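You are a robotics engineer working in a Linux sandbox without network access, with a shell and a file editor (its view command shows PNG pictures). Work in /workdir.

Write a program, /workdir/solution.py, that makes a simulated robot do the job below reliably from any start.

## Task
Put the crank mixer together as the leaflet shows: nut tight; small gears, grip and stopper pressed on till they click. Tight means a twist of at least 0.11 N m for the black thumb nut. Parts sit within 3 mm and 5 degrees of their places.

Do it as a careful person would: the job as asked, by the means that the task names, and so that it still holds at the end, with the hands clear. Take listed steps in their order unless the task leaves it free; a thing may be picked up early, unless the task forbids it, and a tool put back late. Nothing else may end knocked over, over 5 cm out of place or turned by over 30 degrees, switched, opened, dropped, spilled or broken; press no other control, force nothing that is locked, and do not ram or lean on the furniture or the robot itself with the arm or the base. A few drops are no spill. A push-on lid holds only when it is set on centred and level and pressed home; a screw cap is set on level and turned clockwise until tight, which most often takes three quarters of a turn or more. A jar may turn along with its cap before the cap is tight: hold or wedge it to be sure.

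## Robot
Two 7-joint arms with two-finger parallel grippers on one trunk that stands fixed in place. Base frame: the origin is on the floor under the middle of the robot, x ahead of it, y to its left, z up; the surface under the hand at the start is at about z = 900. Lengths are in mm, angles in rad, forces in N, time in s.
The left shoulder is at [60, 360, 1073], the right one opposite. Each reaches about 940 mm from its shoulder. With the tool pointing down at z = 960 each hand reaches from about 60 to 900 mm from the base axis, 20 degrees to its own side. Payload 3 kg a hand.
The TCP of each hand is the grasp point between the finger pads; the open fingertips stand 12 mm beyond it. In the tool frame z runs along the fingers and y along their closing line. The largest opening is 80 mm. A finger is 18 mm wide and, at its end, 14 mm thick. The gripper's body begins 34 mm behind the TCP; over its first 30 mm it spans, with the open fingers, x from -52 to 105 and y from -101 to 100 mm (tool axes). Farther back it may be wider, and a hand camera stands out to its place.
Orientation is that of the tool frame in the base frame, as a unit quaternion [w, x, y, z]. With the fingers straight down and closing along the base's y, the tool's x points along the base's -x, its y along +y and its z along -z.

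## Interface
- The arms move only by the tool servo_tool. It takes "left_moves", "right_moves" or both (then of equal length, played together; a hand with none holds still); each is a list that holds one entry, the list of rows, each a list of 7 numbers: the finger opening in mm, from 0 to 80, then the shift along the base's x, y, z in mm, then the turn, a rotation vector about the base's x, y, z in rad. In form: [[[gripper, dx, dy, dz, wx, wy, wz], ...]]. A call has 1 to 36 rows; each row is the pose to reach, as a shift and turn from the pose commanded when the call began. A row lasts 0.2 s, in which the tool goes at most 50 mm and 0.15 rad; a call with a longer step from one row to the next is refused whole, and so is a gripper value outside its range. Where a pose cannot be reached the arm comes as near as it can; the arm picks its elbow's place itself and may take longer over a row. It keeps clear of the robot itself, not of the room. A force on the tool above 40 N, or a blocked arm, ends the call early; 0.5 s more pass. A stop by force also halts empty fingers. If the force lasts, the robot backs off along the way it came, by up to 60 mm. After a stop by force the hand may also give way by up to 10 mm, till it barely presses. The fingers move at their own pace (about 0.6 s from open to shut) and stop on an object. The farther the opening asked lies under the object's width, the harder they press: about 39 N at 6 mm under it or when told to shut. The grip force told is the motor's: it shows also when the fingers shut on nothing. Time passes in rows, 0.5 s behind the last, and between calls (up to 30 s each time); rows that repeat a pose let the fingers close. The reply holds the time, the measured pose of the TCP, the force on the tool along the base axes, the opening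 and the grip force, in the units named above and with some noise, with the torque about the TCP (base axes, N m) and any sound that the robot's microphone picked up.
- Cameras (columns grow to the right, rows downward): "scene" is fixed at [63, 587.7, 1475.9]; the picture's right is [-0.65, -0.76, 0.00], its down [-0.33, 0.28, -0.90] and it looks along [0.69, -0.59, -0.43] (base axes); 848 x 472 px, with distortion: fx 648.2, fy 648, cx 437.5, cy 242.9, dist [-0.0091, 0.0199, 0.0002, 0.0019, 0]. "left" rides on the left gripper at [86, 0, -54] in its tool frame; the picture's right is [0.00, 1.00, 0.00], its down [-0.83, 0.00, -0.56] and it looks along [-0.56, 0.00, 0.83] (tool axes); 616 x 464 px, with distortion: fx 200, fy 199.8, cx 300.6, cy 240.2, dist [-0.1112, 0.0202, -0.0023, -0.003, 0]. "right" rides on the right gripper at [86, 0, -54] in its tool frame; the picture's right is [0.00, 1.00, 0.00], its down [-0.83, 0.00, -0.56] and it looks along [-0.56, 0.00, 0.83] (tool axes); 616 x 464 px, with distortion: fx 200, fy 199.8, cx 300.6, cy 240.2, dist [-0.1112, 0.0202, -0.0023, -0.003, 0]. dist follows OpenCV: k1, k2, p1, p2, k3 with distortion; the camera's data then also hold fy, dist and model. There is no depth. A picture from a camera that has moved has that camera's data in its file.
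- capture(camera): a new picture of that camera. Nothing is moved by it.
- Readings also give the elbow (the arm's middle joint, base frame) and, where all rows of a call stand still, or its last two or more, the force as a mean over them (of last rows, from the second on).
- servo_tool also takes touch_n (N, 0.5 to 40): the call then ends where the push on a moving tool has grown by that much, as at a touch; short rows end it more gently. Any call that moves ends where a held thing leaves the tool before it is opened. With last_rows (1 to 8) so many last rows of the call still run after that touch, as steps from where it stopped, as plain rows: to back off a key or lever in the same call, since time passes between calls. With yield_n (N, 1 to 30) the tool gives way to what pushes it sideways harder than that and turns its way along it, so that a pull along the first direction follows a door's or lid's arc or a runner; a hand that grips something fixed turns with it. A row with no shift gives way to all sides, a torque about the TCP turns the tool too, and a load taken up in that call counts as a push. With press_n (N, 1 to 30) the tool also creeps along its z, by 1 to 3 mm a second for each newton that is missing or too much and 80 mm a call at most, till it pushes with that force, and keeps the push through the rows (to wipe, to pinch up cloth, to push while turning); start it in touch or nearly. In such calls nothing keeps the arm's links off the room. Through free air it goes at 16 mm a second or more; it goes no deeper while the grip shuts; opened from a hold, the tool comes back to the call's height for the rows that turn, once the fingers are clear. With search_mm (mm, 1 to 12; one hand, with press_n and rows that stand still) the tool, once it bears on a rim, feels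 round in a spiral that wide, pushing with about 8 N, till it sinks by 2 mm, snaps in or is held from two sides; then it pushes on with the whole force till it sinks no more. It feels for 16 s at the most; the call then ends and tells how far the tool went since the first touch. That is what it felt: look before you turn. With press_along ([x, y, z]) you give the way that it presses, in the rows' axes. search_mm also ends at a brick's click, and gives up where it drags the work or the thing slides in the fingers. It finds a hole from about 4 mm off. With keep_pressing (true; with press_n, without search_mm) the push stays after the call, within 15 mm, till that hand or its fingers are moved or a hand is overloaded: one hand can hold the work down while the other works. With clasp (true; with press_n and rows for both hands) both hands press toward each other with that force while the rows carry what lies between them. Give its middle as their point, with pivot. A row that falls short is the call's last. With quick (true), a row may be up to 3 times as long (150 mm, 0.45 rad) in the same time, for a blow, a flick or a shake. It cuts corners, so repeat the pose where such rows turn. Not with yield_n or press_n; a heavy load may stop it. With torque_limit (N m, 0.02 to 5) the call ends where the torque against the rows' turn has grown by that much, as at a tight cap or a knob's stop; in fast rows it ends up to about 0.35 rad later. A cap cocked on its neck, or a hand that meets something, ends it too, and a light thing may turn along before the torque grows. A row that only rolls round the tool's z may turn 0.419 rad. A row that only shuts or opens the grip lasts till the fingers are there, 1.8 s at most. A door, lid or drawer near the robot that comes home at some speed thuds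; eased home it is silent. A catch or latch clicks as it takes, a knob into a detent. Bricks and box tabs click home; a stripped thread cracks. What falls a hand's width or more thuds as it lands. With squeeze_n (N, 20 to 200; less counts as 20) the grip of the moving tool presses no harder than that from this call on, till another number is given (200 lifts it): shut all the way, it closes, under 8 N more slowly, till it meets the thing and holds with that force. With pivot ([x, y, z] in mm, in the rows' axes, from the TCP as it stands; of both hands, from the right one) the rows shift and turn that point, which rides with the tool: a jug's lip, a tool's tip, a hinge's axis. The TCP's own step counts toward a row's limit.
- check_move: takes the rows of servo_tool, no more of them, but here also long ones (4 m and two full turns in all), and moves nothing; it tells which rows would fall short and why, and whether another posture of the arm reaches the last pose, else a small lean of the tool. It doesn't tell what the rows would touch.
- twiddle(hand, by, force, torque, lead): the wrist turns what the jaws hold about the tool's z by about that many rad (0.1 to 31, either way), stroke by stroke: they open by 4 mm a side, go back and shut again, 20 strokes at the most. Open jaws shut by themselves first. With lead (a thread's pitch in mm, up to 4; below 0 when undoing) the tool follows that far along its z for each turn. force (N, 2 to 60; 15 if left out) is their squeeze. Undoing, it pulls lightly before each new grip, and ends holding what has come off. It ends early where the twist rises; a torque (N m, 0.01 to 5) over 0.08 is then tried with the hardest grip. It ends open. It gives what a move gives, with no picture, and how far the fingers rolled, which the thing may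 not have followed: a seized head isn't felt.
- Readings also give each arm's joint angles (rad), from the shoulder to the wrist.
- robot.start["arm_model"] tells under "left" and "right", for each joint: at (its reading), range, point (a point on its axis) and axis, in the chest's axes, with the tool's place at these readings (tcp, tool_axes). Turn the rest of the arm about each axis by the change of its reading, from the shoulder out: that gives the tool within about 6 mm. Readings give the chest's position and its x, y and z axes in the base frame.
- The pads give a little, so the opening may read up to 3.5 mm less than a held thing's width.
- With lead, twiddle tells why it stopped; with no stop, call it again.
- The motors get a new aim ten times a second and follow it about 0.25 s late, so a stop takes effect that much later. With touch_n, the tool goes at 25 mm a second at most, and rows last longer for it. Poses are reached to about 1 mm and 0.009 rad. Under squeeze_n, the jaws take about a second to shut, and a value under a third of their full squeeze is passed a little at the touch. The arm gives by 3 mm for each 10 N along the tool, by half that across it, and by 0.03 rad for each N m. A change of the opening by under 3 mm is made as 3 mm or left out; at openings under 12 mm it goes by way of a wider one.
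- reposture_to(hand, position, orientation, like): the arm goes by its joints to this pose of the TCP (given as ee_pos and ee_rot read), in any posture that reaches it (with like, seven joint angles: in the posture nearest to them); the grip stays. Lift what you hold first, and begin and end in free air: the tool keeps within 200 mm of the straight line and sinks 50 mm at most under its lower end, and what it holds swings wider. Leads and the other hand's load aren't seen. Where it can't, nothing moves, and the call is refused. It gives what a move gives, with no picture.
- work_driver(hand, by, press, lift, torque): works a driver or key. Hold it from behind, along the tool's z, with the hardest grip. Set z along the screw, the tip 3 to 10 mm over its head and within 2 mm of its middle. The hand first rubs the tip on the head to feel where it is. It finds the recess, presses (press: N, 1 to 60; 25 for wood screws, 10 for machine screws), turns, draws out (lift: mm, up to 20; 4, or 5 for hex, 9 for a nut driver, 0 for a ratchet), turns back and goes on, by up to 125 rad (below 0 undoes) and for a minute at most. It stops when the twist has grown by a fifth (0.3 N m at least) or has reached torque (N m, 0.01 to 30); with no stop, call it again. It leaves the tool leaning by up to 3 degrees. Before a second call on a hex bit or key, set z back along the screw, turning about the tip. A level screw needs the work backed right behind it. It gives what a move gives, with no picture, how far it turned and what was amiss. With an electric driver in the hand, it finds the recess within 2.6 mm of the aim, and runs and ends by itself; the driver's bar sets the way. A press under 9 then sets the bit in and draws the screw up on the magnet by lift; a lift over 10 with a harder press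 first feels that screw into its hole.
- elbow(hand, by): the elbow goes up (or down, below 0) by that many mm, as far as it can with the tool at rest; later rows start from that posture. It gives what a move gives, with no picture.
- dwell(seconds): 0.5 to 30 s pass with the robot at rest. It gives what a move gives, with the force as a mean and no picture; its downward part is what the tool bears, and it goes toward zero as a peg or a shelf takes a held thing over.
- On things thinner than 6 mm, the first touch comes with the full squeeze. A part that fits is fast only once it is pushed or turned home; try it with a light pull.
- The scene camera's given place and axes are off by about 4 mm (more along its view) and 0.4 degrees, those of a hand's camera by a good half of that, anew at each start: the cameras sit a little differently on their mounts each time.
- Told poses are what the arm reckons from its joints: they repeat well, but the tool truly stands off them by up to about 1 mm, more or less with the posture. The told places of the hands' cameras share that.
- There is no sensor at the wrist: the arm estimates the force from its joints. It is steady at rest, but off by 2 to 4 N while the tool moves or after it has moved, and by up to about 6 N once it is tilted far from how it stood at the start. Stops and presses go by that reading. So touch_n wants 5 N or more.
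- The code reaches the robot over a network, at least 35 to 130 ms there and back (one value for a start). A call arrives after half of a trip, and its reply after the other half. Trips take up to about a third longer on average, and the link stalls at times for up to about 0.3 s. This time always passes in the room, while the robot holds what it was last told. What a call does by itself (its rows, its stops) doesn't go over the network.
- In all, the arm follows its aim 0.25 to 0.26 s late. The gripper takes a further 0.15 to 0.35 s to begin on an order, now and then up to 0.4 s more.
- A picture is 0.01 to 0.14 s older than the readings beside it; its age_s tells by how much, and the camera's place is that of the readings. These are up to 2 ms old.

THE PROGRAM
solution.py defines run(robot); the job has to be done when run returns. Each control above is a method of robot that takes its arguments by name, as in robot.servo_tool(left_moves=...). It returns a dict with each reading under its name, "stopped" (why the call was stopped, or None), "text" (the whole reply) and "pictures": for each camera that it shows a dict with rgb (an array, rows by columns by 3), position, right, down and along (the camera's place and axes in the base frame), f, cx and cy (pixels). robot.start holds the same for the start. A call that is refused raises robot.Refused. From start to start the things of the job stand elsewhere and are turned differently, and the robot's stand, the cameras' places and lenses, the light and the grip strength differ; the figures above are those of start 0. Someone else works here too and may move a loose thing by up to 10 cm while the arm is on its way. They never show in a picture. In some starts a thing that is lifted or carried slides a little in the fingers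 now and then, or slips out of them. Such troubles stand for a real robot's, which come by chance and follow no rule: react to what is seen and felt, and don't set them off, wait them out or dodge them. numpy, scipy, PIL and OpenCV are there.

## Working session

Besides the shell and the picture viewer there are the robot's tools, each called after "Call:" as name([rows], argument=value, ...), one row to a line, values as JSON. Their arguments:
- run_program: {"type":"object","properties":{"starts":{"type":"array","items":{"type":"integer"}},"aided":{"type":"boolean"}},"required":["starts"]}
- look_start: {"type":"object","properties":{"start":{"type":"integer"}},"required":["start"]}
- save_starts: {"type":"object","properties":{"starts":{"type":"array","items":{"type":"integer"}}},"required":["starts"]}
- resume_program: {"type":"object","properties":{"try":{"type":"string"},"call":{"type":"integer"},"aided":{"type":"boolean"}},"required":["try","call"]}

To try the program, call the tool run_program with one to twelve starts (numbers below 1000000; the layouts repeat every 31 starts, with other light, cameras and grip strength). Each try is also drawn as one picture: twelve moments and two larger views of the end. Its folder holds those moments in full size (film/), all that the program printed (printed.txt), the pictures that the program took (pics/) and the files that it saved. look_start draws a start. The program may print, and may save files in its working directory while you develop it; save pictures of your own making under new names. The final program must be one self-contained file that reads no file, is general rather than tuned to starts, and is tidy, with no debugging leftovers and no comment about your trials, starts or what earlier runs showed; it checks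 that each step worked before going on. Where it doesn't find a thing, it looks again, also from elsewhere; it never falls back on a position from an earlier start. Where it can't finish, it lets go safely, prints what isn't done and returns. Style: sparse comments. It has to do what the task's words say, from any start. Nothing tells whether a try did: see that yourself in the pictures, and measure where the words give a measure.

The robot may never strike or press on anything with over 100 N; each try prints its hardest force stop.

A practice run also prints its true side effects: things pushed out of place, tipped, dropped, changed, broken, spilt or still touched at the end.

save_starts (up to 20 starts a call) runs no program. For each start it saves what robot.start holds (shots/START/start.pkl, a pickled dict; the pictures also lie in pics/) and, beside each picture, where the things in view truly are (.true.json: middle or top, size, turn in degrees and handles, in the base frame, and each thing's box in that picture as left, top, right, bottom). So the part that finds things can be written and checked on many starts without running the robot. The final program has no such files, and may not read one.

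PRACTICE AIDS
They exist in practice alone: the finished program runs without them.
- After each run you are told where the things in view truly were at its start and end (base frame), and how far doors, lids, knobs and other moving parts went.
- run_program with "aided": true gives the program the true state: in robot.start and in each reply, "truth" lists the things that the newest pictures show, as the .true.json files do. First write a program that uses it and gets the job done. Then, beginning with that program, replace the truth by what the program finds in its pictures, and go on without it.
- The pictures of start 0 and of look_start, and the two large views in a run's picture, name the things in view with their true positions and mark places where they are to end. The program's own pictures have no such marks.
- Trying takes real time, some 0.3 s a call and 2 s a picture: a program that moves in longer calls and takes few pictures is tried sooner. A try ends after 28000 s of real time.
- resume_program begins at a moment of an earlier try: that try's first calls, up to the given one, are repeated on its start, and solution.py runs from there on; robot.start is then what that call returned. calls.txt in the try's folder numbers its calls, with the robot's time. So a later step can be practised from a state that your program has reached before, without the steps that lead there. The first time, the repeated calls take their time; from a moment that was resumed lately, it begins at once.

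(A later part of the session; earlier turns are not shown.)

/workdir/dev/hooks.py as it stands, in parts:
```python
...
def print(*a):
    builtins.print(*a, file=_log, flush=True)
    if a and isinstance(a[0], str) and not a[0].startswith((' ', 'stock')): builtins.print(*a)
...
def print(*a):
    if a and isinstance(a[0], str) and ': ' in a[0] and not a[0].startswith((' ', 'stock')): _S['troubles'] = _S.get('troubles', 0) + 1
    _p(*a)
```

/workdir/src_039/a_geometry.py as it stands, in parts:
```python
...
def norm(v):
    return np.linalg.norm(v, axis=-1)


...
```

Call:
run_program(starts=[171,172,173,174,175,176,177,178,179,180,181,182], aided=false)

```text
start 171: the program ran to its end; ended at 654 s after 382 calls; force stops 0; side effects: none; picture: runs/039_start171/film.png
truly, at the start (base frame, mm): mixer jar middle [660.0, -60.0, 1010.0], turned -90.0 degrees; wire beater middle [785.0, 65.0, 1013.0], turned -90.0 degrees; wire beater middle [700.0, 65.0, 1013.0], turned -90.0 degrees; geared lid middle [730.0, 215.0, 991.0], turned -90.0 degrees; large yellow gear middle [590.0, 100.0, 979.0], turned -90.0 degrees; gear cover middle [755.0, -220.0, 973.0], turned -90.0 degrees; white crank middle [615.0, -219.0, 976.0], turned -90.0 degrees; small red gear middle [590.0, 255.0, 970.0], turned -90.0 degrees; small red gear middle [590.0, 190.0, 970.0], turned -90.0 degrees; black thumb nut middle [615.0, -330.0, 972.0], turned -90.0 degrees; red crank grip middle [755.0, -330.0, 980.0], turned -90.0 degrees; teal stopper middle [685.0, -395.0, 974.0], turned -90.0 degrees; kitchen scale tare button middle [664.0, 365.0, 919.0], slid to -0.0 (shut 0.0, open 2.0); pastry board middle [685.0, -60.0, 942.0], turned -90.0 degrees
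truly, at the end (base frame, mm): mixer jar middle [661.0, -61.0, 1010.0], turned -95.0 degrees; wire beater middle [663.0, -34.0, 1022.0], turned -96.0 degrees; geared lid middle [660.0, -61.0, 1076.0], turned -97.0 degrees; gear cover middle [660.0, -61.0, 1070.0], turned -96.0 degrees; white crank middle [656.0, -86.0, 1091.0], turned -97.0 degrees; black thumb nut middle [660.0, -61.0, 1100.0], turned -83.0 degrees; red crank grip middle [653.0, -114.0, 1103.0], turned -92.0 degrees; teal stopper middle [615.0, -56.0, 1065.0], turned -90.0 degrees; silicone spatula middle [590.0, 620.0, 906.0], turned -90.0 degrees; kitchen scale middle [750.0, 420.0, 909.0], turned -90.0 degrees
truly, parts that move: kitchen scale tare button slides from 0 (shut) to 2 (open) mm: -0 at the start, -0 to -0 on the way, -0 at the end; dial turns from 0 (shut) to 355 (open) degrees: 0 at the start, 0 to 0 on the way, 0 at the end
The mixer is assembled.

start 172: the program ran to its end; ended at 567 s after 330 calls; force stops 0; side effects: none; picture: runs/039_start172/film.png
truly, at the start (base frame, mm): mixer jar middle [660.0, 90.0, 1010.0], turned -90.0 degrees; wire beater middle [785.0, 215.0, 1013.0], turned -90.0 degrees; wire beater middle [700.0, 215.0, 1013.0], turned -90.0 degrees; geared lid middle [730.0, 365.0, 991.0], turned -90.0 degrees; large yellow gear middle [590.0, 250.0, 979.0], turned -90.0 degrees; gear cover middle [755.0, -70.0, 973.0], turned -90.0 degrees; white crank middle [615.0, -69.0, 976.0], turned -90.0 degrees; small red gear middle [590.0, 405.0, 970.0], turned -90.0 degrees; small red gear middle [590.0, 340.0, 970.0], turned -90.0 degrees; black thumb nut middle [615.0, -180.0, 972.0], turned -90.0 degrees; red crank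 grip middle [755.0, -180.0, 980.0], turned -90.0 degrees; teal stopper middle [685.0, -245.0, 974.0], turned -90.0 degrees; pastry board middle [685.0, 90.0, 942.0], turned -90.0 degrees; kitchen scale tare button middle [664.0, 515.0, 919.0], slid to -0.0 (shut 0.0, open 2.0); dial middle [890.0, 400.0, 948.0], turned to 0.0 degrees (shut 0.0, open 355.0)
truly, at the end (base frame, mm): mixer jar middle [654.0, 83.0, 1010.0], turned -93.0 degrees; wire beater middle [655.0, 110.0, 1022.0], turned -94.0 degrees; wire beater middle [652.0, 56.0, 1023.0], turned -94.0 degrees; geared lid middle [653.0, 83.0, 1076.0], turned -93.0 degrees; large yellow gear middle [653.0, 83.0, 1076.0], turned -94.0 degrees; gear cover middle [653.0, 83.0, 1070.0], turned -93.0 degrees; white crank middle [653.0, 58.0, 1091.0], turned -92.0 degrees; small red gear middle [655.0, 110.0, 1068.0], turned -95.0 degrees; small red gear middle [652.0, 56.0, 1068.0], turned -93.0 degrees; black thumb nut middle [653.0, 83.0, 1100.0], turned -84.0 degrees; red crank grip middle [651.0, 30.0, 1103.0], turned -91.0 degrees; teal stopper middle [608.0, 86.0, 1065.0], turned -90.0 degrees; pastry board middle [685.0, 90.0, 942.0], turned -90.0 degrees; kitchen scale middle [750.0, 570.0, 909.0], turned -90.0 degrees
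truly, parts that move: kitchen scale tare button slides from 0 (shut) to 2 (open) mm: -0 at the start, -0 to -0 on the way, -0 at the end; dial turns from 0 (shut) to 355 (open) degrees: 0 at the start, 0 to 0 on the way, 0 at the end
The mixer is assembled.

start 173: the program ran to its end; ended at 620 s after 344 calls; force stops 0; side effects: none; picture: runs/039_start173/film.png
truly, at the start (base frame, mm): mixer jar middle [660.0, 40.0, 1010.0], turned -90.0 degrees; wire beater middle [785.0, 165.0, 1013.0], turned -90.0 degrees; wire beater middle [700.0, 165.0, 1013.0], turned -90.0 degrees; geared lid middle [730.0, 315.0, 991.0], turned -90.0 degrees; large yellow gear middle [590.0, 200.0, 979.0], turned -90.0 degrees; gear cover middle [755.0, -120.0, 973.0], turned -90.0 degrees; white crank middle [615.0, -119.0, 976.0], turned -90.0 degrees; small red gear middle [590.0, 355.0, 970.0], turned -90.0 degrees; small red gear middle [590.0, 290.0, 970.0], turned -90.0 degrees; black thumb nut middle [615.0, -230.0, 972.0], turned -90.0 degrees; red crank grip middle [755.0, -230.0, 980.0], turned -90.0 degrees; teal stopper middle [685.0, -295.0, 974.0], turned -90.0 degrees; pastry board middle [685.0, 40.0, 942.0], turned -90.0 degrees; kitchen scale tare button middle [664.0, 465.0, 919.0], slid to -0.0 (shut 0.0, open 2.0)
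truly, at the end (base frame, mm): mixer jar middle [660.0, 38.0, 1010.0], turned -92.0 degrees; wire beater middle [660.0, 65.0, 1022.0], turned -93.0 degrees; wire beater middle [659.0, 12.0, 1022.0], turned -94.0 degrees; geared lid middle [660.0, 39.0, 1076.0], turned -92.0 degrees; large yellow gear middle [659.0, 39.0, 1076.0], turned -92.0 degrees; gear cover middle [660.0, 39.0, 1070.0], turned -91.0 degrees; white crank middle [659.0, 15.0, 1091.0], turned -91.0 degrees; small red gear middle [660.0, 65.0, 1068.0], turned -92.0 degrees; small red gear middle [659.0, 12.0, 1068.0], turned -92.0 degrees; black thumb nut middle [660.0, 39.0, 1100.0], turned -91.0 degrees; red crank grip middle [658.0, -13.0, 1103.0], turned -92.0 degrees; teal stopper middle [615.0, 40.0, 1065.0], turned -90.0 degrees; kitchen scale tare button middle [664.0, 465.0, 919.0], slid to -0.0 (shut 0.0, open 2.0); kitchen scale middle [750.0, 520.0, 909.0], turned -90.0 degrees; silicone spatula middle [590.0, 720.0, 906.0], turned -90.0 degrees
truly, parts that move: kitchen scale tare button slides from 0 (shut) to 2 (open) mm: -0 at the start, -0 to -0 on the way, -0 at the end; dial turns from 0 (shut) to 355 (open) degrees: 0 at the start, 0 to 0 on the way, 0 at the end
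small gear: it is not where it was
The mixer is assembled.

start 174: the program ran to its end; ended at 549 s after 328 calls; force stops 0; side effects: none; picture: runs/039_start174/film.png
truly, at the start (base frame, mm): mixer jar middle [660.0, 40.0, 1010.0], turned -90.0 degrees; wire beater middle [785.0, 165.0, 1013.0], turned -90.0 degrees; wire beater middle [700.0, 165.0, 1013.0], turned -90.0 degrees; geared lid middle [730.0, 315.0, 991.0], turned -90.0 degrees; large yellow gear middle [590.0, 200.0, 979.0], turned -90.0 degrees; gear cover middle [755.0, -120.0, 973.0], turned -90.0 degrees; white crank middle [615.0, -119.0, 976.0], turned -90.0 degrees; small red gear middle [590.0, 355.0, 970.0], turned -90.0 degrees; small red gear middle [590.0, 290.0, 970.0], turned -90.0 degrees; black thumb nut middle [615.0, -230.0, 972.0], turned -90.0 degrees; red crank grip middle [755.0, -230.0, 980.0], turned -90.0 degrees; teal stopper middle [685.0, -295.0, 974.0], turned -90.0 degrees; pastry board middle [685.0, 40.0, 942.0], turned -90.0 degrees
truly, at the end (base frame, mm): mixer jar middle [664.0, 40.0, 1010.0], turned -101.0 degrees; wire beater middle [668.0, 66.0, 1023.0], turned -101.0 degrees; wire beater middle [658.0, 13.0, 1023.0], turned -102.0 degrees; geared lid middle [663.0, 39.0, 1076.0], turned -101.0 degrees; large yellow gear middle [663.0, 39.0, 1076.0], turned -100.0 degrees; gear cover middle [663.0, 39.0, 1070.0], turned -100.0 degrees; white crank middle [658.0, 14.0, 1091.0], turned -100.0 degrees; small red gear middle [668.0, 66.0, 1068.0], turned -100.0 degrees; small red gear middle [658.0, 13.0, 1068.0], turned -101.0 degrees; black thumb nut middle [663.0, 39.0, 1100.0], turned -99.0 degrees; teal stopper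 middle [618.0, 48.0, 1065.0], turned -91.0 degrees; kitchen scale middle [750.0, 520.0, 909.0], turned -90.0 degrees; silicone spatula middle [590.0, 720.0, 906.0], turned -90.0 degrees
truly, parts that move: kitchen scale tare button slides from 0 (shut) to 2 (open) mm: -0 at the start, -0 to -0 on the way, -0 at the end; dial turns from 0 (shut) to 355 (open) degrees: 0 at the start, 0 to 0 on the way, 0 at the end
cover: it has been moved
The mixer is assembled.

start 175: the program ran to its end; ended at 611 s after 355 calls; force stops 0; side effects: none; picture: runs/039_start175/film.png
truly, at the start (base frame, mm): mixer jar middle [710.0, 40.0, 1010.0], turned -90.0 degrees; wire beater middle [835.0, 165.0, 1013.0], turned -90.0 degrees; wire beater middle [750.0, 165.0, 1013.0], turned -90.0 degrees; geared lid middle [780.0, 315.0, 991.0], turned -90.0 degrees; large yellow gear middle [640.0, 200.0, 979.0], turned -90.0 degrees; gear cover middle [805.0, -120.0, 973.0], turned -90.0 degrees; white crank middle [665.0, -119.0, 976.0], turned -90.0 degrees; small red gear middle [640.0, 355.0, 970.0], turned -90.0 degrees; small red gear middle [640.0, 290.0, 970.0], turned -90.0 degrees; black thumb nut middle [665.0, -230.0, 972.0], turned -90.0 degrees; red crank grip middle [805.0, -230.0, 980.0], turned -90.0 degrees; teal stopper middle [735.0, -295.0, 974.0], turned -90.0 degrees; kitchen scale tare button middle [714.0, 465.0, 919.0], slid to -0.0 (shut 0.0, open 2.0); pastry board middle [735.0, 40.0, 942.0], turned -90.0 degrees
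truly, at the end (base frame, mm): mixer jar middle [683.0, 36.0, 1010.0], turned -91.0 degrees; wire beater middle [683.0, 63.0, 1023.0], turned -92.0 degrees; wire beater middle [683.0, 9.0, 1022.0], turned -93.0 degrees; geared lid middle [684.0, 36.0, 1076.0], turned -91.0 degrees; gear cover middle [684.0, 37.0, 1070.0], turned -90.0 degrees; white crank middle [684.0, 13.0, 1091.0], turned -90.0 degrees; black thumb nut middle [684.0, 36.0, 1100.0], turned -90.0 degrees; red crank grip middle [684.0, -15.0, 1103.0], turned -90.0 degrees; teal stopper middle [639.0, 37.0, 1065.0], turned -89.0 degrees; kitchen scale tare button middle [714.0, 465.0, 919.0], slid to -0.0 (shut 0.0, open 2.0)
truly, parts that move: kitchen scale tare button slides from 0 (shut) to 2 (open) mm: -0 at the start, -0 to -0 on the way, -0 at the end; dial turns from 0 (shut) to 355 (open) degrees: 0 at the start, 0 to 0 on the way, 0 at the end
The mixer is assembled.

start 176: the program ran to its end; ended at 690 s after 367 calls; force stops 0; side effects: none; picture: runs/039_start176/film.png
truly, at the start (base frame, mm): mixer jar middle [660.0, 40.0, 1010.0], turned -90.0 degrees; wire beater middle [785.0, 165.0, 1013.0], turned -90.0 degrees; wire beater middle [700.0, 165.0, 1013.0], turned -90.0 degrees; geared lid middle [730.0, 315.0, 991.0], turned -90.0 degrees; large yellow gear middle [590.0, 200.0, 979.0], turned -90.0 degrees; gear cover middle [755.0, -120.0, 973.0], turned -90.0 degrees; white crank middle [615.0, -119.0, 976.0], turned -90.0 degrees; small red gear middle [590.0, 355.0, 970.0], turned -90.0 degrees; small red gear middle [590.0, 290.0, 970.0], turned -90.0 degrees; black thumb nut middle [615.0, -230.0, 972.0], turned -90.0 degrees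; red crank grip middle [755.0, -230.0, 980.0], turned -90.0 degrees; teal stopper middle [685.0, -295.0, 974.0], turned -90.0 degrees; pastry board middle [685.0, 40.0, 942.0], turned -90.0 degrees
truly, at the end (base frame, mm): mixer jar middle [660.0, 38.0, 1010.0], turned -98.0 degrees; wire beater middle [664.0, 65.0, 1023.0], turned -102.0 degrees; wire beater middle [656.0, 11.0, 1022.0], turned -102.0 degrees; geared lid middle [659.0, 38.0, 1076.0], turned -98.0 degrees; gear cover middle [660.0, 39.0, 1070.0], turned -98.0 degrees; white crank middle [656.0, 15.0, 1091.0], turned -97.0 degrees; black thumb nut middle [659.0, 38.0, 1100.0], turned -93.0 degrees; red crank grip middle [653.0, -13.0, 1103.0], turned -92.0 degrees; teal stopper middle [615.0, 44.0, 1065.0], turned -49.0 degrees; kitchen scale tare button middle [664.0, 465.0, 919.0], slid to -0.0 (shut 0.0, open 2.0); kitchen scale middle [750.0, 520.0, 909.0], turned -90.0 degrees; silicone spatula middle [590.0, 720.0, 906.0], turned -90.0 degrees
truly, parts that move: kitchen scale tare button slides from 0 (shut) to 2 (open) mm: -0 at the start, -0 to -0 on the way, -0 at the end; dial turns from 0 (shut) to 355 (open) degrees: 0 at the start, 0 to 0 on the way, 0 at the end
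stopper: it slipped out of the fingers
The mixer is assembled.

start 177: the program ran to its end; ended at 578 s after 340 calls; force stops 0; side effects: none; picture: runs/039_start177/film.png
truly, at the start (base frame, mm): mixer jar middle [660.0, 40.0, 1010.0], turned -90.0 degrees; wire beater middle [785.0, 165.0, 1013.0], turned -90.0 degrees; wire beater middle [700.0, 165.0, 1013.0], turned -90.0 degrees; geared lid middle [730.0, 315.0, 991.0], turned -90.0 degrees; large yellow gear middle [590.0, 200.0, 979.0], turned -90.0 degrees; gear cover middle [755.0, -120.0, 973.0], turned -90.0 degrees; white crank middle [615.0, -119.0, 976.0], turned -90.0 degrees; small red gear middle [590.0, 355.0, 970.0], turned -90.0 degrees; small red gear middle [590.0, 290.0, 970.0], turned -90.0 degrees; black thumb nut middle [615.0, -230.0, 972.0], turned -90.0 degrees; red crank grip middle [755.0, -230.0, 980.0], turned -90.0 degrees; teal stopper middle [685.0, -295.0, 974.0], turned -90.0 degrees; kitchen scale tare button middle [664.0, 465.0, 919.0], slid to -0.0 (shut 0.0, open 2.0)
truly, at the end (base frame, mm): mixer jar middle [662.0, 40.0, 1010.0], turned -91.0 degrees; wire beater middle [662.0, 67.0, 1022.0], turned -93.0 degrees; wire beater middle [661.0, 13.0, 1022.0], turned -93.0 degrees; geared lid middle [661.0, 40.0, 1076.0], turned -91.0 degrees; gear cover middle [661.0, 40.0, 1070.0], turned -90.0 degrees; white crank middle [660.0, 16.0, 1091.0], turned -91.0 degrees; black thumb nut middle [661.0, 40.0, 1100.0], turned -90.0 degrees; red crank grip middle [659.0, -13.0, 1103.0], turned -90.0 degrees; teal stopper middle [616.0, 41.0, 1065.0], turned -89.0 degrees; kitchen scale tare button middle [664.0, 465.0, 919.0], slid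 to -0.0 (shut 0.0, open 2.0); kitchen scale middle [750.0, 520.0, 909.0], turned -90.0 degrees; silicone spatula middle [590.0, 720.0, 906.0], turned -90.0 degrees
truly, parts that move: kitchen scale tare button slides from 0 (shut) to 2 (open) mm: -0 at the start, -0 to -0 on the way, -0 at the end; dial turns from 0 (shut) to 355 (open) degrees: 0 at the start, 0 to 0 on the way, 0 at the end
The mixer is assembled.

start 178: the program ran to its end; ended at 580 s after 332 calls; force stops 0; side effects: none; picture: runs/039_start178/film.png
truly, at the start (base frame, mm): mixer jar middle [660.0, 40.0, 1010.0], turned -90.0 degrees; wire beater middle [785.0, 165.0, 1013.0], turned -90.0 degrees; wire beater middle [700.0, 165.0, 1013.0], turned -90.0 degrees; geared lid middle [730.0, 315.0, 991.0], turned -90.0 degrees; large yellow gear middle [590.0, 200.0, 979.0], turned -90.0 degrees; gear cover middle [755.0, -120.0, 973.0], turned -90.0 degrees; white crank middle [615.0, -119.0, 976.0], turned -90.0 degrees; small red gear middle [590.0, 355.0, 970.0], turned -90.0 degrees; small red gear middle [590.0, 290.0, 970.0], turned -90.0 degrees; black thumb nut middle [615.0, -230.0, 972.0], turned -90.0 degrees; red crank grip middle [755.0, -230.0, 980.0], turned -90.0 degrees; teal stopper middle [685.0, -295.0, 974.0], turned -90.0 degrees; pastry board middle [685.0, 40.0, 942.0], turned -90.0 degrees
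truly, at the end (base frame, mm): mixer jar middle [662.0, 39.0, 1010.0], turned -95.0 degrees; wire beater middle [664.0, 66.0, 1023.0], turned -96.0 degrees; wire beater middle [660.0, 12.0, 1022.0], turned -96.0 degrees; geared lid middle [661.0, 39.0, 1076.0], turned -94.0 degrees; gear cover middle [662.0, 39.0, 1070.0], turned -93.0 degrees; white crank middle [660.0, 14.0, 1091.0], turned -94.0 degrees; black thumb nut middle [661.0, 39.0, 1100.0], turned -93.0 degrees; red crank grip middle [658.0, -14.0, 1103.0], turned -92.0 degrees; teal stopper middle [617.0, 42.0, 1065.0], turned -89.0 degrees; kitchen scale tare button middle [664.0, 465.0, 919.0], slid to -0.0 (shut 0.0, open 2.0); kitchen scale middle [750.0, 520.0, 909.0], turned -90.0 degrees; silicone spatula middle [590.0, 720.0, 906.0], turned -90.0 degrees
truly, parts that move: kitchen scale tare button slides from 0 (shut) to 2 (open) mm: -0 at the start, -0 to -0 on the way, -0 at the end; dial turns from 0 (shut) to 355 (open) degrees: 0 at the start, 0 to 0 on the way, 0 at the end
The mixer is assembled.

start 179: the program ran to its end; ended at 566 s after 340 calls; force stops 0; side effects: none; picture: runs/039_start179/film.png
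truly, at the start (base frame, mm): mixer jar middle [710.0, 40.0, 1010.0], turned -90.0 degrees; wire beater middle [835.0, 165.0, 1013.0], turned -90.0 degrees; wire beater middle [750.0, 165.0, 1013.0], turned -90.0 degrees; geared lid middle [780.0, 315.0, 991.0], turned -90.0 degrees; large yellow gear middle [640.0, 200.0, 979.0], turned -90.0 degrees; gear cover middle [805.0, -120.0, 973.0], turned -90.0 degrees; white crank middle [665.0, -119.0, 976.0], turned -90.0 degrees; small red gear middle [640.0, 355.0, 970.0], turned -90.0 degrees; small red gear middle [640.0, 290.0, 970.0], turned -90.0 degrees; black thumb nut middle [665.0, -230.0, 972.0], turned -90.0 degrees; red crank grip middle [805.0, -230.0, 980.0], turned -90.0 degrees; teal stopper middle [735.0, -295.0, 974.0], turned -90.0 degrees; pastry board middle [735.0, 40.0, 942.0], turned -90.0 degrees
truly, at the end (base frame, mm): mixer jar middle [681.0, 36.0, 1010.0], turned -92.0 degrees; wire beater middle [682.0, 63.0, 1022.0], turned -93.0 degrees; wire beater middle [681.0, 9.0, 1022.0], turned -93.0 degrees; geared lid middle [681.0, 36.0, 1076.0], turned -92.0 degrees; large yellow gear middle [681.0, 36.0, 1076.0], turned -94.0 degrees; gear cover middle [681.0, 36.0, 1070.0], turned -91.0 degrees; white crank middle [680.0, 12.0, 1091.0], turned -92.0 degrees; small red gear middle [682.0, 63.0, 1068.0], turned -95.0 degrees; small red gear middle [681.0, 9.0, 1068.0], turned -91.0 degrees; black thumb nut middle [681.0, 36.0, 1100.0], turned -95.0 degrees; red crank grip middle [679.0, -16.0, 1103.0], turned -93.0 degrees; teal stopper middle [636.0, 38.0, 1065.0], turned -90.0 degrees
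truly, parts that move: kitchen scale tare button slides from 0 (shut) to 2 (open) mm: -0 at the start, -0 to -0 on the way, -0 at the end; dial turns from 0 (shut) to 355 (open) degrees: 0 at the start, 0 to 0 on the way, 0 at the end
The mixer is assembled.

start 180: the program ran to its end; ended at 569 s after 327 calls; force stops 0; side effects: none; picture: runs/039_start180/film.png
truly, at the start (base frame, mm): mixer jar middle [660.0, 40.0, 1010.0], turned -90.0 degrees; wire beater middle [785.0, 165.0, 1013.0], turned -90.0 degrees; wire beater middle [700.0, 165.0, 1013.0], turned -90.0 degrees; geared lid middle [730.0, 315.0, 991.0], turned -90.0 degrees; large yellow gear middle [590.0, 200.0, 979.0], turned -90.0 degrees; gear cover middle [755.0, -120.0, 973.0], turned -90.0 degrees; white crank middle [615.0, -119.0, 976.0], turned -90.0 degrees; small red gear middle [590.0, 355.0, 970.0], turned -90.0 degrees; small red gear middle [590.0, 290.0, 970.0], turned -90.0 degrees; black thumb nut middle [615.0, -230.0, 972.0], turned -90.0 degrees; red crank grip middle [755.0, -230.0, 980.0], turned -90.0 degrees; teal stopper middle [685.0, -295.0, 974.0], turned -90.0 degrees
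truly, at the end (base frame, mm): mixer jar middle [660.0, 39.0, 1010.0], turned -101.0 degrees; wire beater middle [665.0, 66.0, 1023.0], turned -102.0 degrees; wire beater middle [656.0, 13.0, 1022.0], turned -102.0 degrees; geared lid middle [661.0, 39.0, 1076.0], turned -101.0 degrees; large yellow gear middle [661.0, 39.0, 1076.0], turned -100.0 degrees; gear cover middle [660.0, 39.0, 1070.0], turned -100.0 degrees; white crank middle [656.0, 15.0, 1091.0], turned -100.0 degrees; small red gear middle [665.0, 66.0, 1068.0], turned -102.0 degrees; small red gear middle [656.0, 13.0, 1068.0], turned -102.0 degrees; black thumb nut middle [661.0, 39.0, 1100.0], turned -100.0 degrees; red crank grip middle [651.0, -13.0, 1103.0], turned -91.0 degrees; teal stopper middle [617.0, 47.0, 1065.0], turned -87.0 degrees; kitchen scale middle [750.0, 520.0, 909.0], turned -90.0 degrees; silicone spatula middle [590.0, 720.0, 906.0], turned -90.0 degrees
truly, parts that move: kitchen scale tare button slides from 0 (shut) to 2 (open) mm: -0 at the start, -0 to -0 on the way, -0 at the end; dial turns from 0 (shut) to 355 (open) degrees: 0 at the start, 0 to 0 on the way, 0 at the end
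The mixer is assembled.

start 181: the program ran to its end; ended at 596 s after 339 calls; force stops 0; side effects: none; picture: runs/039_start181/film.png
truly, at the start (base frame, mm): mixer jar middle [710.0, 40.0, 1010.0], turned -90.0 degrees; wire beater middle [835.0, 165.0, 1013.0], turned -90.0 degrees; wire beater middle [750.0, 165.0, 1013.0], turned -90.0 degrees; geared lid middle [780.0, 315.0, 991.0], turned -90.0 degrees; large yellow gear middle [640.0, 200.0, 979.0], turned -90.0 degrees; gear cover middle [805.0, -120.0, 973.0], turned -90.0 degrees; white crank middle [665.0, -119.0, 976.0], turned -90.0 degrees; small red gear middle [640.0, 355.0, 970.0], turned -90.0 degrees; small red gear middle [640.0, 290.0, 970.0], turned -90.0 degrees; black thumb nut middle [665.0, -230.0, 972.0], turned -90.0 degrees; red crank grip middle [805.0, -230.0, 980.0], turned -90.0 degrees; teal stopper middle [735.0, -295.0, 974.0], turned -90.0 degrees
truly, at the end (base frame, mm): mixer jar middle [682.0, 36.0, 1010.0], turned -91.0 degrees; wire beater middle [682.0, 63.0, 1022.0], turned -91.0 degrees; wire beater middle [682.0, 9.0, 1022.0], turned -92.0 degrees; geared lid middle [681.0, 36.0, 1076.0], turned -91.0 degrees; large yellow gear middle [681.0, 37.0, 1076.0], turned -92.0 degrees; gear cover middle [682.0, 36.0, 1070.0], turned -90.0 degrees; white crank middle [681.0, 13.0, 1091.0], turned -90.0 degrees; small red gear middle [682.0, 63.0, 1068.0], turned -91.0 degrees; small red gear middle [682.0, 9.0, 1068.0], turned -92.0 degrees; black thumb nut middle [681.0, 36.0, 1100.0], turned -92.0 degrees; teal stopper middle [636.0, 37.0, 1065.0], turned -90.0 degrees
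truly, parts that move: kitchen scale tare button slides from 0 (shut) to 2 (open) mm: -0 at the start, -0 to -0 on the way, -0 at the end; dial turns from 0 (shut) to 355 (open) degrees: 0 at the start, 0 to 0 on the way, 0 at the end
The mixer is assembled.

start 182: the program ran to its end; ended at 582 s after 345 calls; force stops 0; side effects: none; picture: runs/039_start182/film.png
truly, at the start (base frame, mm): mixer jar middle [660.0, 40.0, 1010.0], turned -90.0 degrees; wire beater middle [785.0, 165.0, 1013.0], turned -90.0 degrees; wire beater middle [700.0, 165.0, 1013.0], turned -90.0 degrees; geared lid middle [730.0, 315.0, 991.0], turned -90.0 degrees; large yellow gear middle [590.0, 200.0, 979.0], turned -90.0 degrees; gear cover middle [755.0, -120.0, 973.0], turned -90.0 degrees; white crank middle [615.0, -119.0, 976.0], turned -90.0 degrees; small red gear middle [590.0, 355.0, 970.0], turned -90.0 degrees; small red gear middle [590.0, 290.0, 970.0], turned -90.0 degrees; black thumb nut middle [615.0, -230.0, 972.0], turned -90.0 degrees; red crank grip middle [755.0, -230.0, 980.0], turned -90.0 degrees; teal stopper middle [685.0, -295.0, 974.0], turned -90.0 degrees; pastry board middle [685.0, 40.0, 942.0], turned -90.0 degrees; kitchen scale tare button middle [664.0, 465.0, 919.0], slid to -0.0 (shut 0.0, open 2.0); dial middle [890.0, 350.0, 948.0], turned to 0.0 degrees (shut 0.0, open 355.0); kitchen timer middle [890.0, 350.0, 917.0], turned -90.0 degrees
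truly, at the end (base frame, mm): mixer jar middle [661.0, 40.0, 1010.0], turned -92.0 degrees; wire beater middle [662.0, 67.0, 1022.0], turned -93.0 degrees; wire beater middle [661.0, 13.0, 1022.0], turned -93.0 degrees; geared lid middle [661.0, 40.0, 1076.0], turned -91.0 degrees; gear cover middle [661.0, 39.0, 1070.0], turned -90.0 degrees; white crank middle [660.0, 15.0, 1091.0], turned -92.0 degrees; black thumb nut middle [661.0, 40.0, 1100.0], turned -90.0 degrees; red crank grip middle [659.0, -13.0, 1103.0], turned -93.0 degrees; teal stopper middle [616.0, 41.0, 1065.0], turned -88.0 degrees; kitchen scale middle [750.0, 520.0, 909.0], turned -90.0 degrees; silicone spatula middle [590.0, 720.0, 906.0], turned -90.0 degrees
truly, parts that move: kitchen scale tare button slides from 0 (shut) to 2 (open) mm: -0 at the start, -0 to -0 on the way, -0 at the end; dial turns from 0 (shut) to 355 (open) degrees: 0 at the start, 0 to 0 on the way, 0 at the end
grip: it has been moved
The mixer is assembled.
```

```bash
cd /workdir; ls runs/039_start176 runs/039_start176/film; head -30 tab.py; ls dev
```

```text
runs/039_start176:
calls.txt
film
film.png
pics
printed.txt
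solution.py

runs/039_start176/film:
00_0s.png
01_26s.png
02_80s.png
03_108s.png
04_141s.png
05_176s.png
06_218s.png
07_278s.png
08_346s.png
09_435s.png
10_539s.png
11_690s.png
import json,pickle,numpy as np
for s in range(34):
    T={}
    for c in ['scene','left','right']:
        for t in json.load(open(f'shots/{s}/pics/000_{c}.true.json'))['things']:
            T[(t['name'],tuple(t['centre']))]=t
    d=pickle.load(open(f'shots/{s}/start.pkl','rb'))
    b=[t for t in T.values() if t['name']=='mixer jar'][0]
    bb=[t for t in T.values() if 'board' in t['name']]
    print(s,'jar',b['centre'],b['yaw'],b['size'],[(t['name'],t['centre'],t['size']) for t in bb],'L',d['left_ee_pos'],'R',d['right_ee_pos'], d['pictures']['scene']['position'], d['pictures']['left']['f'])
    a=np.radians(b['yaw']+90);R=np.array([[np.cos(a),np.sin(a)],[-np.sin(a),np.cos(a)]])
    if s>10: print('   ',' '.join('%s(%.0f,%.0f,%.0f|%.0f)'%(t['name'].split()[-1][:4],*(R@(np.array(t['centre'][:2])-b['centre'][:2])),t['centre'][2],t.get('yaw',0)-b['yaw']) for t in sorted(T.values(),key=lambda t:t['name']) if t['name']!='pastry board'))
aided.py
audit_lid.py
base.py
build.py
cam.py
ed.py
exp_head.py
feas.py
fingercal.py
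fix27.pkl
hooks.py
judge.py
lib.py
meas.py
mont.py
mount011.pkl
mounts.pkl
png.py
seg.pkl
sim_plan.py
solution_023.py
solution_027.py
solution_034.py
solution_039.py
state.py
t.py
x_drag.py
x_drop.py
x_elbow.py
x_flip.py
x_slip.py
x_spin.py
x_t1.py
x_test.py
x_topple.py
```

View /workdir/runs/039_start176/film.png

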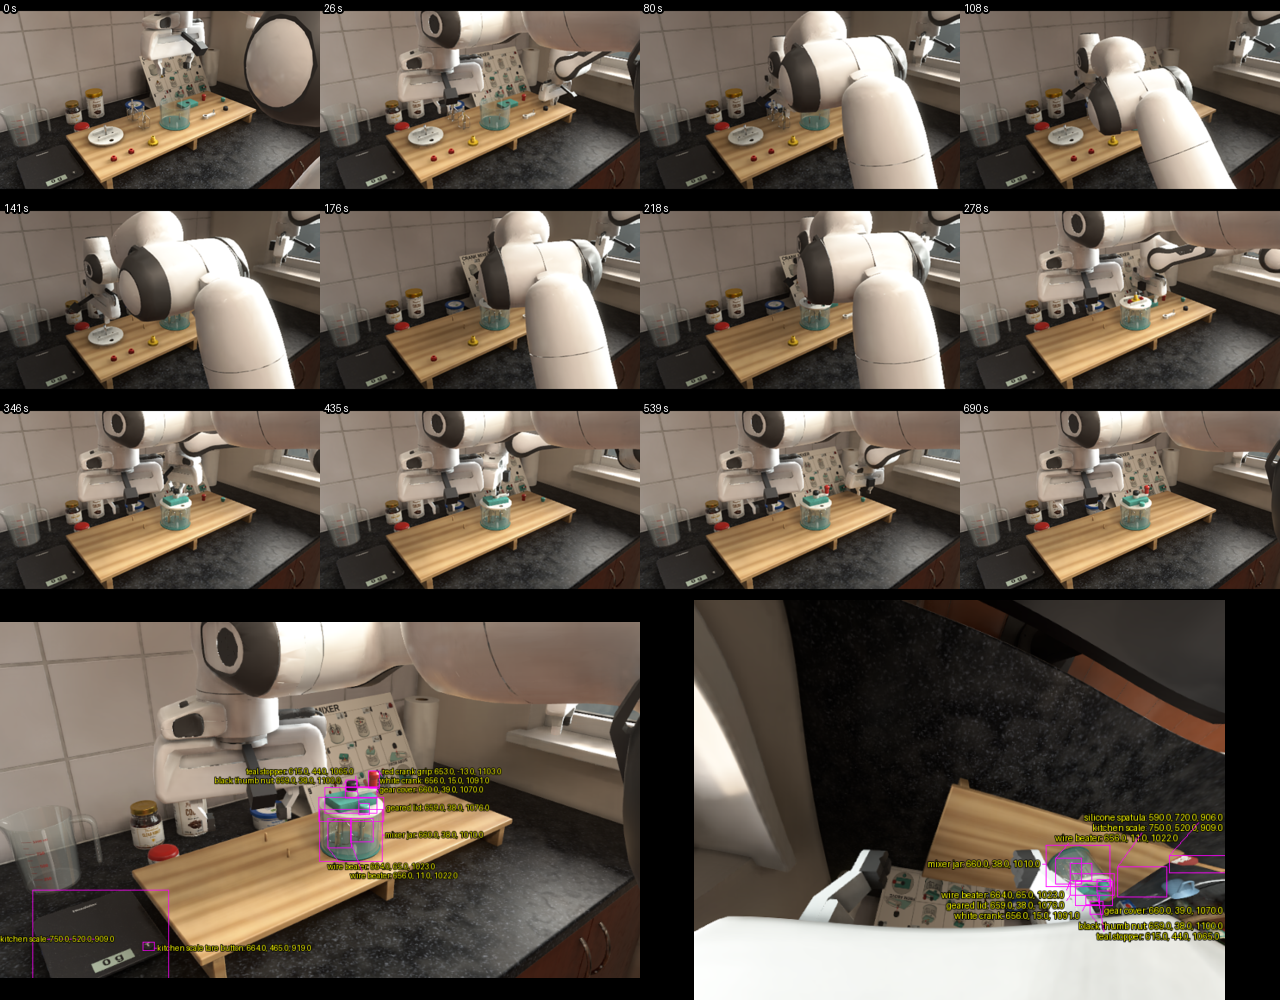

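```bash
cd /workdir; cat > dev/m039.py <<'E'
import numpy as np
# start: jar(x,y,yaw) lid cover crank grip stopper beater-yaws
D={171:((661,-61,-95),(660,-61,-97),(660,-61,-96),(656,-86,-97),(653,-114),(615,-56),(-96,)),
172:((654,83,-93),(653,83,-93),(653,83,-93),(653,58,-92),(651,30),(608,86),(-94,-94)),
173:((660,38,-92),(660,39,-92),(660,39,-91),(659,15,-91),(658,-13),(615,40),(-93,-94)),
174:((664,40,-101),(663,39,-101),(663,39,-100),(658,14,-100),None,(618,48),(-101,-102)),
175:((683,36,-91),(684,36,-91),(684,37,-90),(684,13,-90),(684,-15),(639,37),(-92,-93)),
176:((660,38,-98),(659,38,-98),(660,39,-98),(656,15,-97),(653,-13),(615,44),(-102,-102)),
177:((662,40,-91),(661,40,-91),(661,40,-90),(660,16,-91),(659,-13),(616,41),(-93,-93)),
178:((662,39,-95),(661,39,-94),(662,39,-93),(660,14,-94),(658,-14),(617,42),(-96,-96)),
179:((681,36,-92),(681,36,-92),(681,36,-91),(680,12,-92),(679,-16),(636,38),(-93,-93)),
180:((660,39,-101),(661,39,-101),(660,39,-100),(656,15,-100),(651,-13),(617,47),(-102,-102)),
181:((682,36,-91),(681,36,-91),(682,36,-90),(681,13,-90),None,(636,37),(-91,-92)),
182:((661,40,-92),(661,40,-91),(661,39,-90),(660,15,-92),(659,-13),(616,41),(-93,-93))}
def at(f,o):
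    a=np.radians(f[2]+90);return np.array(f[:2])+np.array([[np.cos(a),-np.sin(a)],[np.sin(a),np.cos(a)]])@o
for s,(j,l,c,k,g,st,b) in D.items():
    e=lambda f,p,o: np.nan if p is None else np.linalg.norm(at(f,o)-p[:2])
    print(s,'vs jar: lid %.1f/%d cover %.1f/%d crank %.1f/%d grip %.1f stop %.1f beat %s | vs lid: grip %.1f stop %.1f'%(e(j,l,(0,0)),l[2]-j[2],e(j,c,(0,0)),c[2]-j[2],e(j,k,(0,-24)),k[2]-j[2],e(j,g,(0,-52)),e(j,st,(-45,0)),[x-j[2] for x in b],e(l,g,(0,-52)),e(l,st,(-45,0))))
E
python3 dev/m039.py; cat dev/judge.py | head -40
```

```text
171 vs jar: lid 1.0/-2 cover 1.0/-1 crank 3.1/-2 grip 3.7 stop 1.6 beat [-1] | vs lid: grip 1.5 stop 0.6
172 vs jar: lid 1.0/0 cover 1.0/0 crank 1.1/1 grip 1.1 stop 1.2 beat [-1, -1] | vs lid: grip 1.3 stop 0.6
173 vs jar: lid 1.0/0 cover 1.0/1 crank 1.0/1 grip 1.0 stop 0.4 beat [-1, -2] | vs lid: grip 0.2 stop 0.6
174 vs jar: lid 1.4/0 cover 1.4/1 crank 2.8/1 grip nan stop 1.9 beat [0, -1] | vs lid: grip nan stop 0.9
175 vs jar: lid 1.0/0 cover 1.4/1 crank 1.7/1 grip 2.2 stop 1.0 beat [-1, -2] | vs lid: grip 1.3 stop 0.2
176 vs jar: lid 1.0/0 cover 1.0/0 crank 1.0/1 grip 0.5 stop 0.5 beat [-4, -4] | vs lid: grip 1.3 stop 0.6
177 vs jar: lid 1.0/0 cover 1.0/1 crank 1.6/0 grip 2.3 stop 1.0 beat [-2, -2] | vs lid: grip 1.5 stop 0.2
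178 vs jar: lid 1.0/1 cover 0.0/2 crank 1.1/1 grip 1.3 stop 0.9 beat [-1, -1] | vs lid: grip 1.3 stop 0.9
179 vs jar: lid 0.0/0 cover 0.0/1 crank 0.2/0 grip 0.2 stop 0.4 beat [-1, -1] | vs lid: grip 0.2 stop 0.4
180 vs jar: lid 1.0/0 cover 0.0/1 crank 0.7/1 grip 1.3 stop 1.3 beat [-1, -1] | vs lid: grip 1.0 stop 0.6
181 vs jar: lid 1.0/0 cover 0.0/1 crank 1.2/1 grip nan stop 1.0 beat [0, -1] | vs lid: grip nan stop 0.2
182 vs jar: lid 0.0/1 cover 1.0/2 crank 1.0/0 grip 1.0 stop 0.6 beat [-1, -1] | vs lid: grip 1.5 stop 0.2
import numpy as np,sys
# rows: start; jar; beater+; beater-; lid; wheel; cover; crank; pinion+; pinion-; nut; grip; stopper   (x y yaw, or -)
N='b+ b- lid wheel cover crank p+ p- nut grip stop'.split()
O=np.array([(0,27),(0,-27),(0,0),(0,0),(0,0),(0,-24.5),(0,27),(0,-27),(0,0),(0,-52),(-45,0)],float)
PAR=[None,None,None,2,2,3,0,1,2,5,2]
def R(a): a=np.radians(a+90); return np.array([[np.cos(a),-np.sin(a)],[np.sin(a),np.cos(a)]])
print('start '+' '.join(f'{n:>9}' for n in N))
for l in sys.stdin:
    c=[x.split() for x in l.split(';')]
    if len(c)<3: continue
    j=np.array(c[1],float); P=[np.array(x,float) if x!=['-'] else None for x in c[2:]]; out=[]
    for i,p in enumerate(P):
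        if p is None: out.append('-'); continue
        e=np.linalg.norm(p[:2]-j[:2]-R(j[2])@O[i])
        out.append(f'{e:.1f}'+(f'/{p[2]-j[2]:+.0f}' if N[i] in('lid','cover','crank','b+','b-') else ''))
    print(c[0][0].ljust(5),*[f'{o:>9}' for o in out])
```

```bash
cd /workdir; wc -l runs/039_start171/calls.txt; awk '{print}' runs/039_start171/calls.txt | sed -n 1,5p; grep -n "capture" runs/039_start171/calls.txt | awk -F: '$1>200' | cut -c1-70 | tr '\n' ';' | cut -c1-3000; cat dev/hooks.py; grep -h "square" runs/036_start*/log.txt | cut -c1-110 | head -70
```

```text
382 runs/039_start171/calls.txt
1 5.2 s servo_tool
2 10.7 s servo_tool
3 12.6 s servo_tool
4 15.2 s servo_tool
5 20.1 s servo_tool
294:294 475.0 s capture;297:297 483.2 s capture;299:299 488.5 s capture;307:307 504.5 s capture;309:309 509.8 s capture;311:311 515.4 s capture;313:313 517.9 s capture;317:317 522.4 s capture;319:319 526.4 s capture;321:321 529.3 s capture;326:326 537.0 s capture;334:334 555.9 s capture;336:336 558.5 s capture;340:340 562.6 s capture;342:342 567.3 s capture;344:344 570.9 s capture;349:349 577.6 s capture;357:357 592.2 s capture;359:359 597.9 s capture;368:368 618.5 s capture;370:370 624.0 s capture;379:379 642.9 s capture;381:381 648.6 s capture;


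# DEV hooks
import pickle, time, traceback
np.set_printoptions(precision=2, suppress=True, linewidth=200)
import builtins
_log = open('log.txt', 'w')
def print(*a):
    builtins.print(*a, file=_log, flush=True)
    if a and isinstance(a[0], str) and not a[0].startswith((' ', 'stock')): builtins.print(*a)
_NAMES = {'mixer jar': JAR, 'wire beater': BEATER, 'geared lid': LID, 'large yellow gear': WHEEL, 'gear cover': COVER, 'white crank': CRANK, 'small red gear': PINION, 'black thumb nut': NUT, 'red crank grip': GRIP, 'teal stopper': STOPPER}
_S = {'n': 0, 'clock': 0, 'job': None, 'truth': []}
def _tposes(T):
    out = []
    for t in T:
        if t['name'] in _NAMES and 'yaw' in t:
            s = _NAMES[t['name']]; P = upright(t['centre'][0], t['centre'][1], t['foot_top_z'][0], np.radians(t['yaw'] + 90))
            if s is CRANK: P = P @ Pose((0, 24.5, 0))
            P.t = t; out.append((s, P))
    return out
def _true(shape, pose, T):
    shape = next((s for s in _NAMES.values() if s.name == shape.name), shape)
    c = [p for s, p in _tposes(T) if s is shape]
    return min(c, key=lambda p: norm(p.p - pose.p)) if c else None
def _err(shape, pose, T, tool=None):
    t = _true(shape, pose, T)
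    if not t: return f'at {pose.p.round(1)} yaw {np.degrees(pose.yaw):.1f}'
    d = pose(shape.middle) - t.t['centre'] if t.t['tilt'] > 45 else pose.p - t.p
    if tool is not None:
        h = tool.R[:, 1]; d = np.array([d[0] * h[1] - d[1] * h[0], d[0] * h[0] + d[1] * h[1], d[2]])
    return f'err {d.round(1)}' + (f' yaw {np.degrees(wrap(pose.yaw - t.yaw, shape.period)):.1f}' if shape.period else '') + (f" tilt {t.t['tilt']}" if t.t['tilt'] > 1 else '') + (f' TIPPED{pose.tipped} {np.degrees(pose.yaw):.0f} ({t.t["yaw"]})' if pose.tipped else '')
def note(tag, shape, pose, view, others):
    print(f"   #{view.n} {tag} {shape.name} L{likeness(view, shape, pose, others) if shape.paint != 'metal' else 0:.2f} q{quality(shape, pose, [view], others):.2f}", _err(shape, pose, view.truth, view.tool))
def _six(a, b):
    d = a @ b.inv(); return f'{(a.p - b.p).round(1)} pitch {np.degrees(rotvec(d.R)[1]):.1f}'
def note_hold(part, view, fit, a, b, steady, slid, has):
    print(f"   #{view.n} hold q{fit:.2f} steady q{a:.2f}" + (f' loose q{b:.2f} {_six(slid, part.reference[1])}' if b else ''), 'SLID' * bool(has), _err(part.shape, view.tool @ part.held, view.truth, view.tool))
def note_aim(part, seat, arm):
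    print('   aim off', ((arm.tool @ part.held).p - seat.p)[:2].round(1), 'stance', arm.stance.round(2))
def trace(tag, arm, v=None):
    print(f" t{_S['clock']:.0f} {arm.name} {tag}" + (f' dz {v:.1f} F{arm.push} w{arm.width}' if v is not None else '') + '')
_read = Arm.read
def read(self, reply):
    _read(self, reply); _S['clock'] = reply['clock']
    extra = [l for l in reply['text'].split('\n') if not any(l.startswith(k) for k in ('clock', 'left_', 'right_', 'chest', 'left joints', 'right joints', 'head pan')) and 'as much as was asked' not in l and 'stops so far' not in l]
    if extra and reply['clock'] > 0: print(f"   t{reply['clock']} !", *[e[:200] for e in extra])
Arm.read = read
def look(self):
    rep = self.robot.capture(camera=self.name)
    v = View(rep['pictures'][self.name], self.mount, self.tool, self.width); v.truth = rep.get('truth') or []; v.n = _S['n']
    job = _S['job']; rep['hand'] = (self.tool.p, self.tool.R, self.width); rep['mount'] = (self.mount.p, self.mount.R)
    rep['things'] = [(s.name, p.p, p.R) for s, p in job.things()]; rep['top'] = job.board.top
    rep['load'] = job.load and (job.load.shape.name, job.load.held.p, job.load.held.R)
    pickle.dump(rep, open(f"p{_S['n']:03d}_{self.name}.pkl", 'wb')); _S['n'] += 1
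    return v
Arm.look = look
_stock = Job.take_stock
def take_stock(self, views):
    t = time.process_time(); m = _stock(self, views); T = [t for v in views for t in v.truth]
    bad = [(s, p) for s, p in self.things() if _true(s, p, T) and (norm(_true(s, p, T).p - p.p) > 2.2 or _true(s, p, T).t['tilt'] > 2 or s.period and abs(wrap(_true(s, p, T).yaw - p.yaw, s.period)) > 0.05)]
    print(f'stock top {self.board.top:.1f} bias {self.arms[1].bias:.1f} missing {m} cpu {time.process_time() - t:.0f}:', '; '.join(f'{s.name} {_err(s, p, T)}' for s, p in bad))
    odd = {(t['name'], tuple(t['centre']), t['tilt']) for t in T if t['name'] in _NAMES and (t.get('tilt', 0) > 4 or t['foot_top_z'][0] < 960)}
    if odd: print(' odd', odd)
    return m
Job.take_stock = take_stock
_init = Job.__init__
def init(self, robot):
    _S['job'] = self; _init(self, robot)
Job.__init__ = init
_recover = Job.recover
def recover(self):
    if _S.get('troubles', 0) > _S.get('most', 6): raise self.robot.Refused('dev: too many troubles')
    _recover(self)
Job.recover = recover
_p = print
def print(*a):
    if a and isinstance(a[0], str) and ': ' in a[0] and not a[0].startswith((' ', 'stock')): _S['troubles'] = _S.get('troubles', 0) + 1
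    _p(*a)
 t422 right square jar -6.4 lid -6.0 crank -1.1 offset [0.06 0.03 0.  ]
 t443 right square jar -6.4 lid -1.0 crank -0.3 offset [ 0.27 -0.11  0.  ]
 t524 right square jar -6.4 lid -1.3 crank 1.2 offset [-0.7   0.59  0.  ]
 t448 right square jar -1.2 lid -6.0 crank 0.2 offset [-0.68  0.36  0.  ]
 t470 right square jar -1.2 lid -0.3 crank 0.4 offset [0.15 0.14 0.  ]
 t557 right square jar -1.2 lid -0.6 crank 2.4 offset [0.3  0.11 0.  ]
 t575 right square jar -1.2 lid -0.4 crank 0.8 offset [0.25 0.19 0.  ]
 t434 right square jar -0.8 lid -6.0 crank 1.4 offset [-0.52 -0.15  0.  ]
 t456 right square jar -0.8 lid -0.4 crank 2.3 offset [0.61 0.33 0.  ]
 t542 right square jar -0.8 lid -1.0 crank 3.2 offset [0.3  0.62 0.  ]
 t560 right square jar -0.8 lid -1.0 crank 0.5 offset [0.33 0.41 0.  ]
 t465 right square jar -3.5 lid -6.0 crank -0.6 offset [0.55 0.18 0.  ]
 t487 right square jar -3.5 lid -0.8 crank 0.0 offset [1.02 0.14 0.  ]
 t576 right square jar -3.5 lid -1.2 crank 1.7 offset [1.   0.19 0.  ]
 t601 left square jar -3.5 lid -0.1 crank 3.5 offset [ 0.87 -0.59  0.  ]
 t619 left square jar -3.5 lid -0.4 crank 0.7 offset [ 0.27 -0.32  0.  ]
 t513 right square jar -5.0 lid -6.0 crank 1.7 offset [-0.16  0.11  0.  ]
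 t534 right square jar -5.0 lid -0.6 crank 3.3 offset [ 0.7  -0.05  0.  ]
 t620 right square jar -5.0 lid -0.8 crank 3.6 offset [1.24 0.6  0.  ]
 t645 left square jar -5.0 lid 0.4 crank 3.9 offset [0.42 0.48 0.  ]
 t663 left square jar -5.0 lid 0.3 crank -0.7 offset [0.45 0.45 0.  ]
 t505 right square jar -0.0 lid -6.0 crank 0.6 offset [-0.4  0.1  0. ]
 t526 right square jar -0.0 lid -1.1 crank 2.0 offset [-0.2  -0.14  0.  ]
 t611 right square jar -0.0 lid -1.1 crank 2.3 offset [0.17 0.3  0.  ]
 t628 right square jar -0.0 lid -1.1 crank 1.0 offset [-0.06  0.26  0.  ]
 t447 right square jar -0.5 lid -6.0 crank 1.6 offset [-0.25  0.25  0.  ]
 t468 right square jar -0.5 lid -0.6 crank 0.5 offset [0.58 0.12 0.  ]
 t558 right square jar -0.5 lid -0.7 crank 2.0 offset [0.73 0.24 0.  ]
 t576 right square jar -0.5 lid -0.7 crank 0.7 offset [0.76 0.47 0.  ]
 t463 right square jar -1.4 lid -6.0 crank -0.4 offset [ 0.15 -0.4   0.  ]
 t485 right square jar -1.4 lid -0.5 crank -0.2 offset [0.94 0.43 0.  ]
 t565 right square jar -1.4 lid -0.9 crank 0.4 offset [0.88 0.32 0.  ]
 t447 right square jar -1.4 lid -6.0 crank -0.0 offset [0.5  1.13 0.  ]
 t468 right square jar -1.4 lid -0.5 crank -0.0 offset [-0.59  0.43  0.  ]
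 t554 right square jar -1.4 lid -1.1 crank 1.2 offset [-0.16  0.61  0.  ]
 t455 right square jar -0.5 lid -6.0 crank 1.6 offset [ 0.81 -0.14  0.  ]
 t476 right square jar -0.5 lid -1.3 crank 2.4 offset [0.01 0.34 0.  ]
 t564 right square jar -0.5 lid -1.0 crank 2.3 offset [0.65 0.29 0.  ]
 t582 right square jar -0.5 lid -1.0 crank 0.7 offset [0.64 0.18 0.  ]
 t494 right square jar -0.2 lid -6.0 crank -0.3 offset [-0.75  0.26  0.  ]
 t516 right square jar -0.2 lid -0.8 crank -0.6 offset [ 0.47 -0.36  0.  ]
 t594 right square jar -0.2 lid -1.2 crank 0.5 offset [-0.04 -0.1   0.  ]
```

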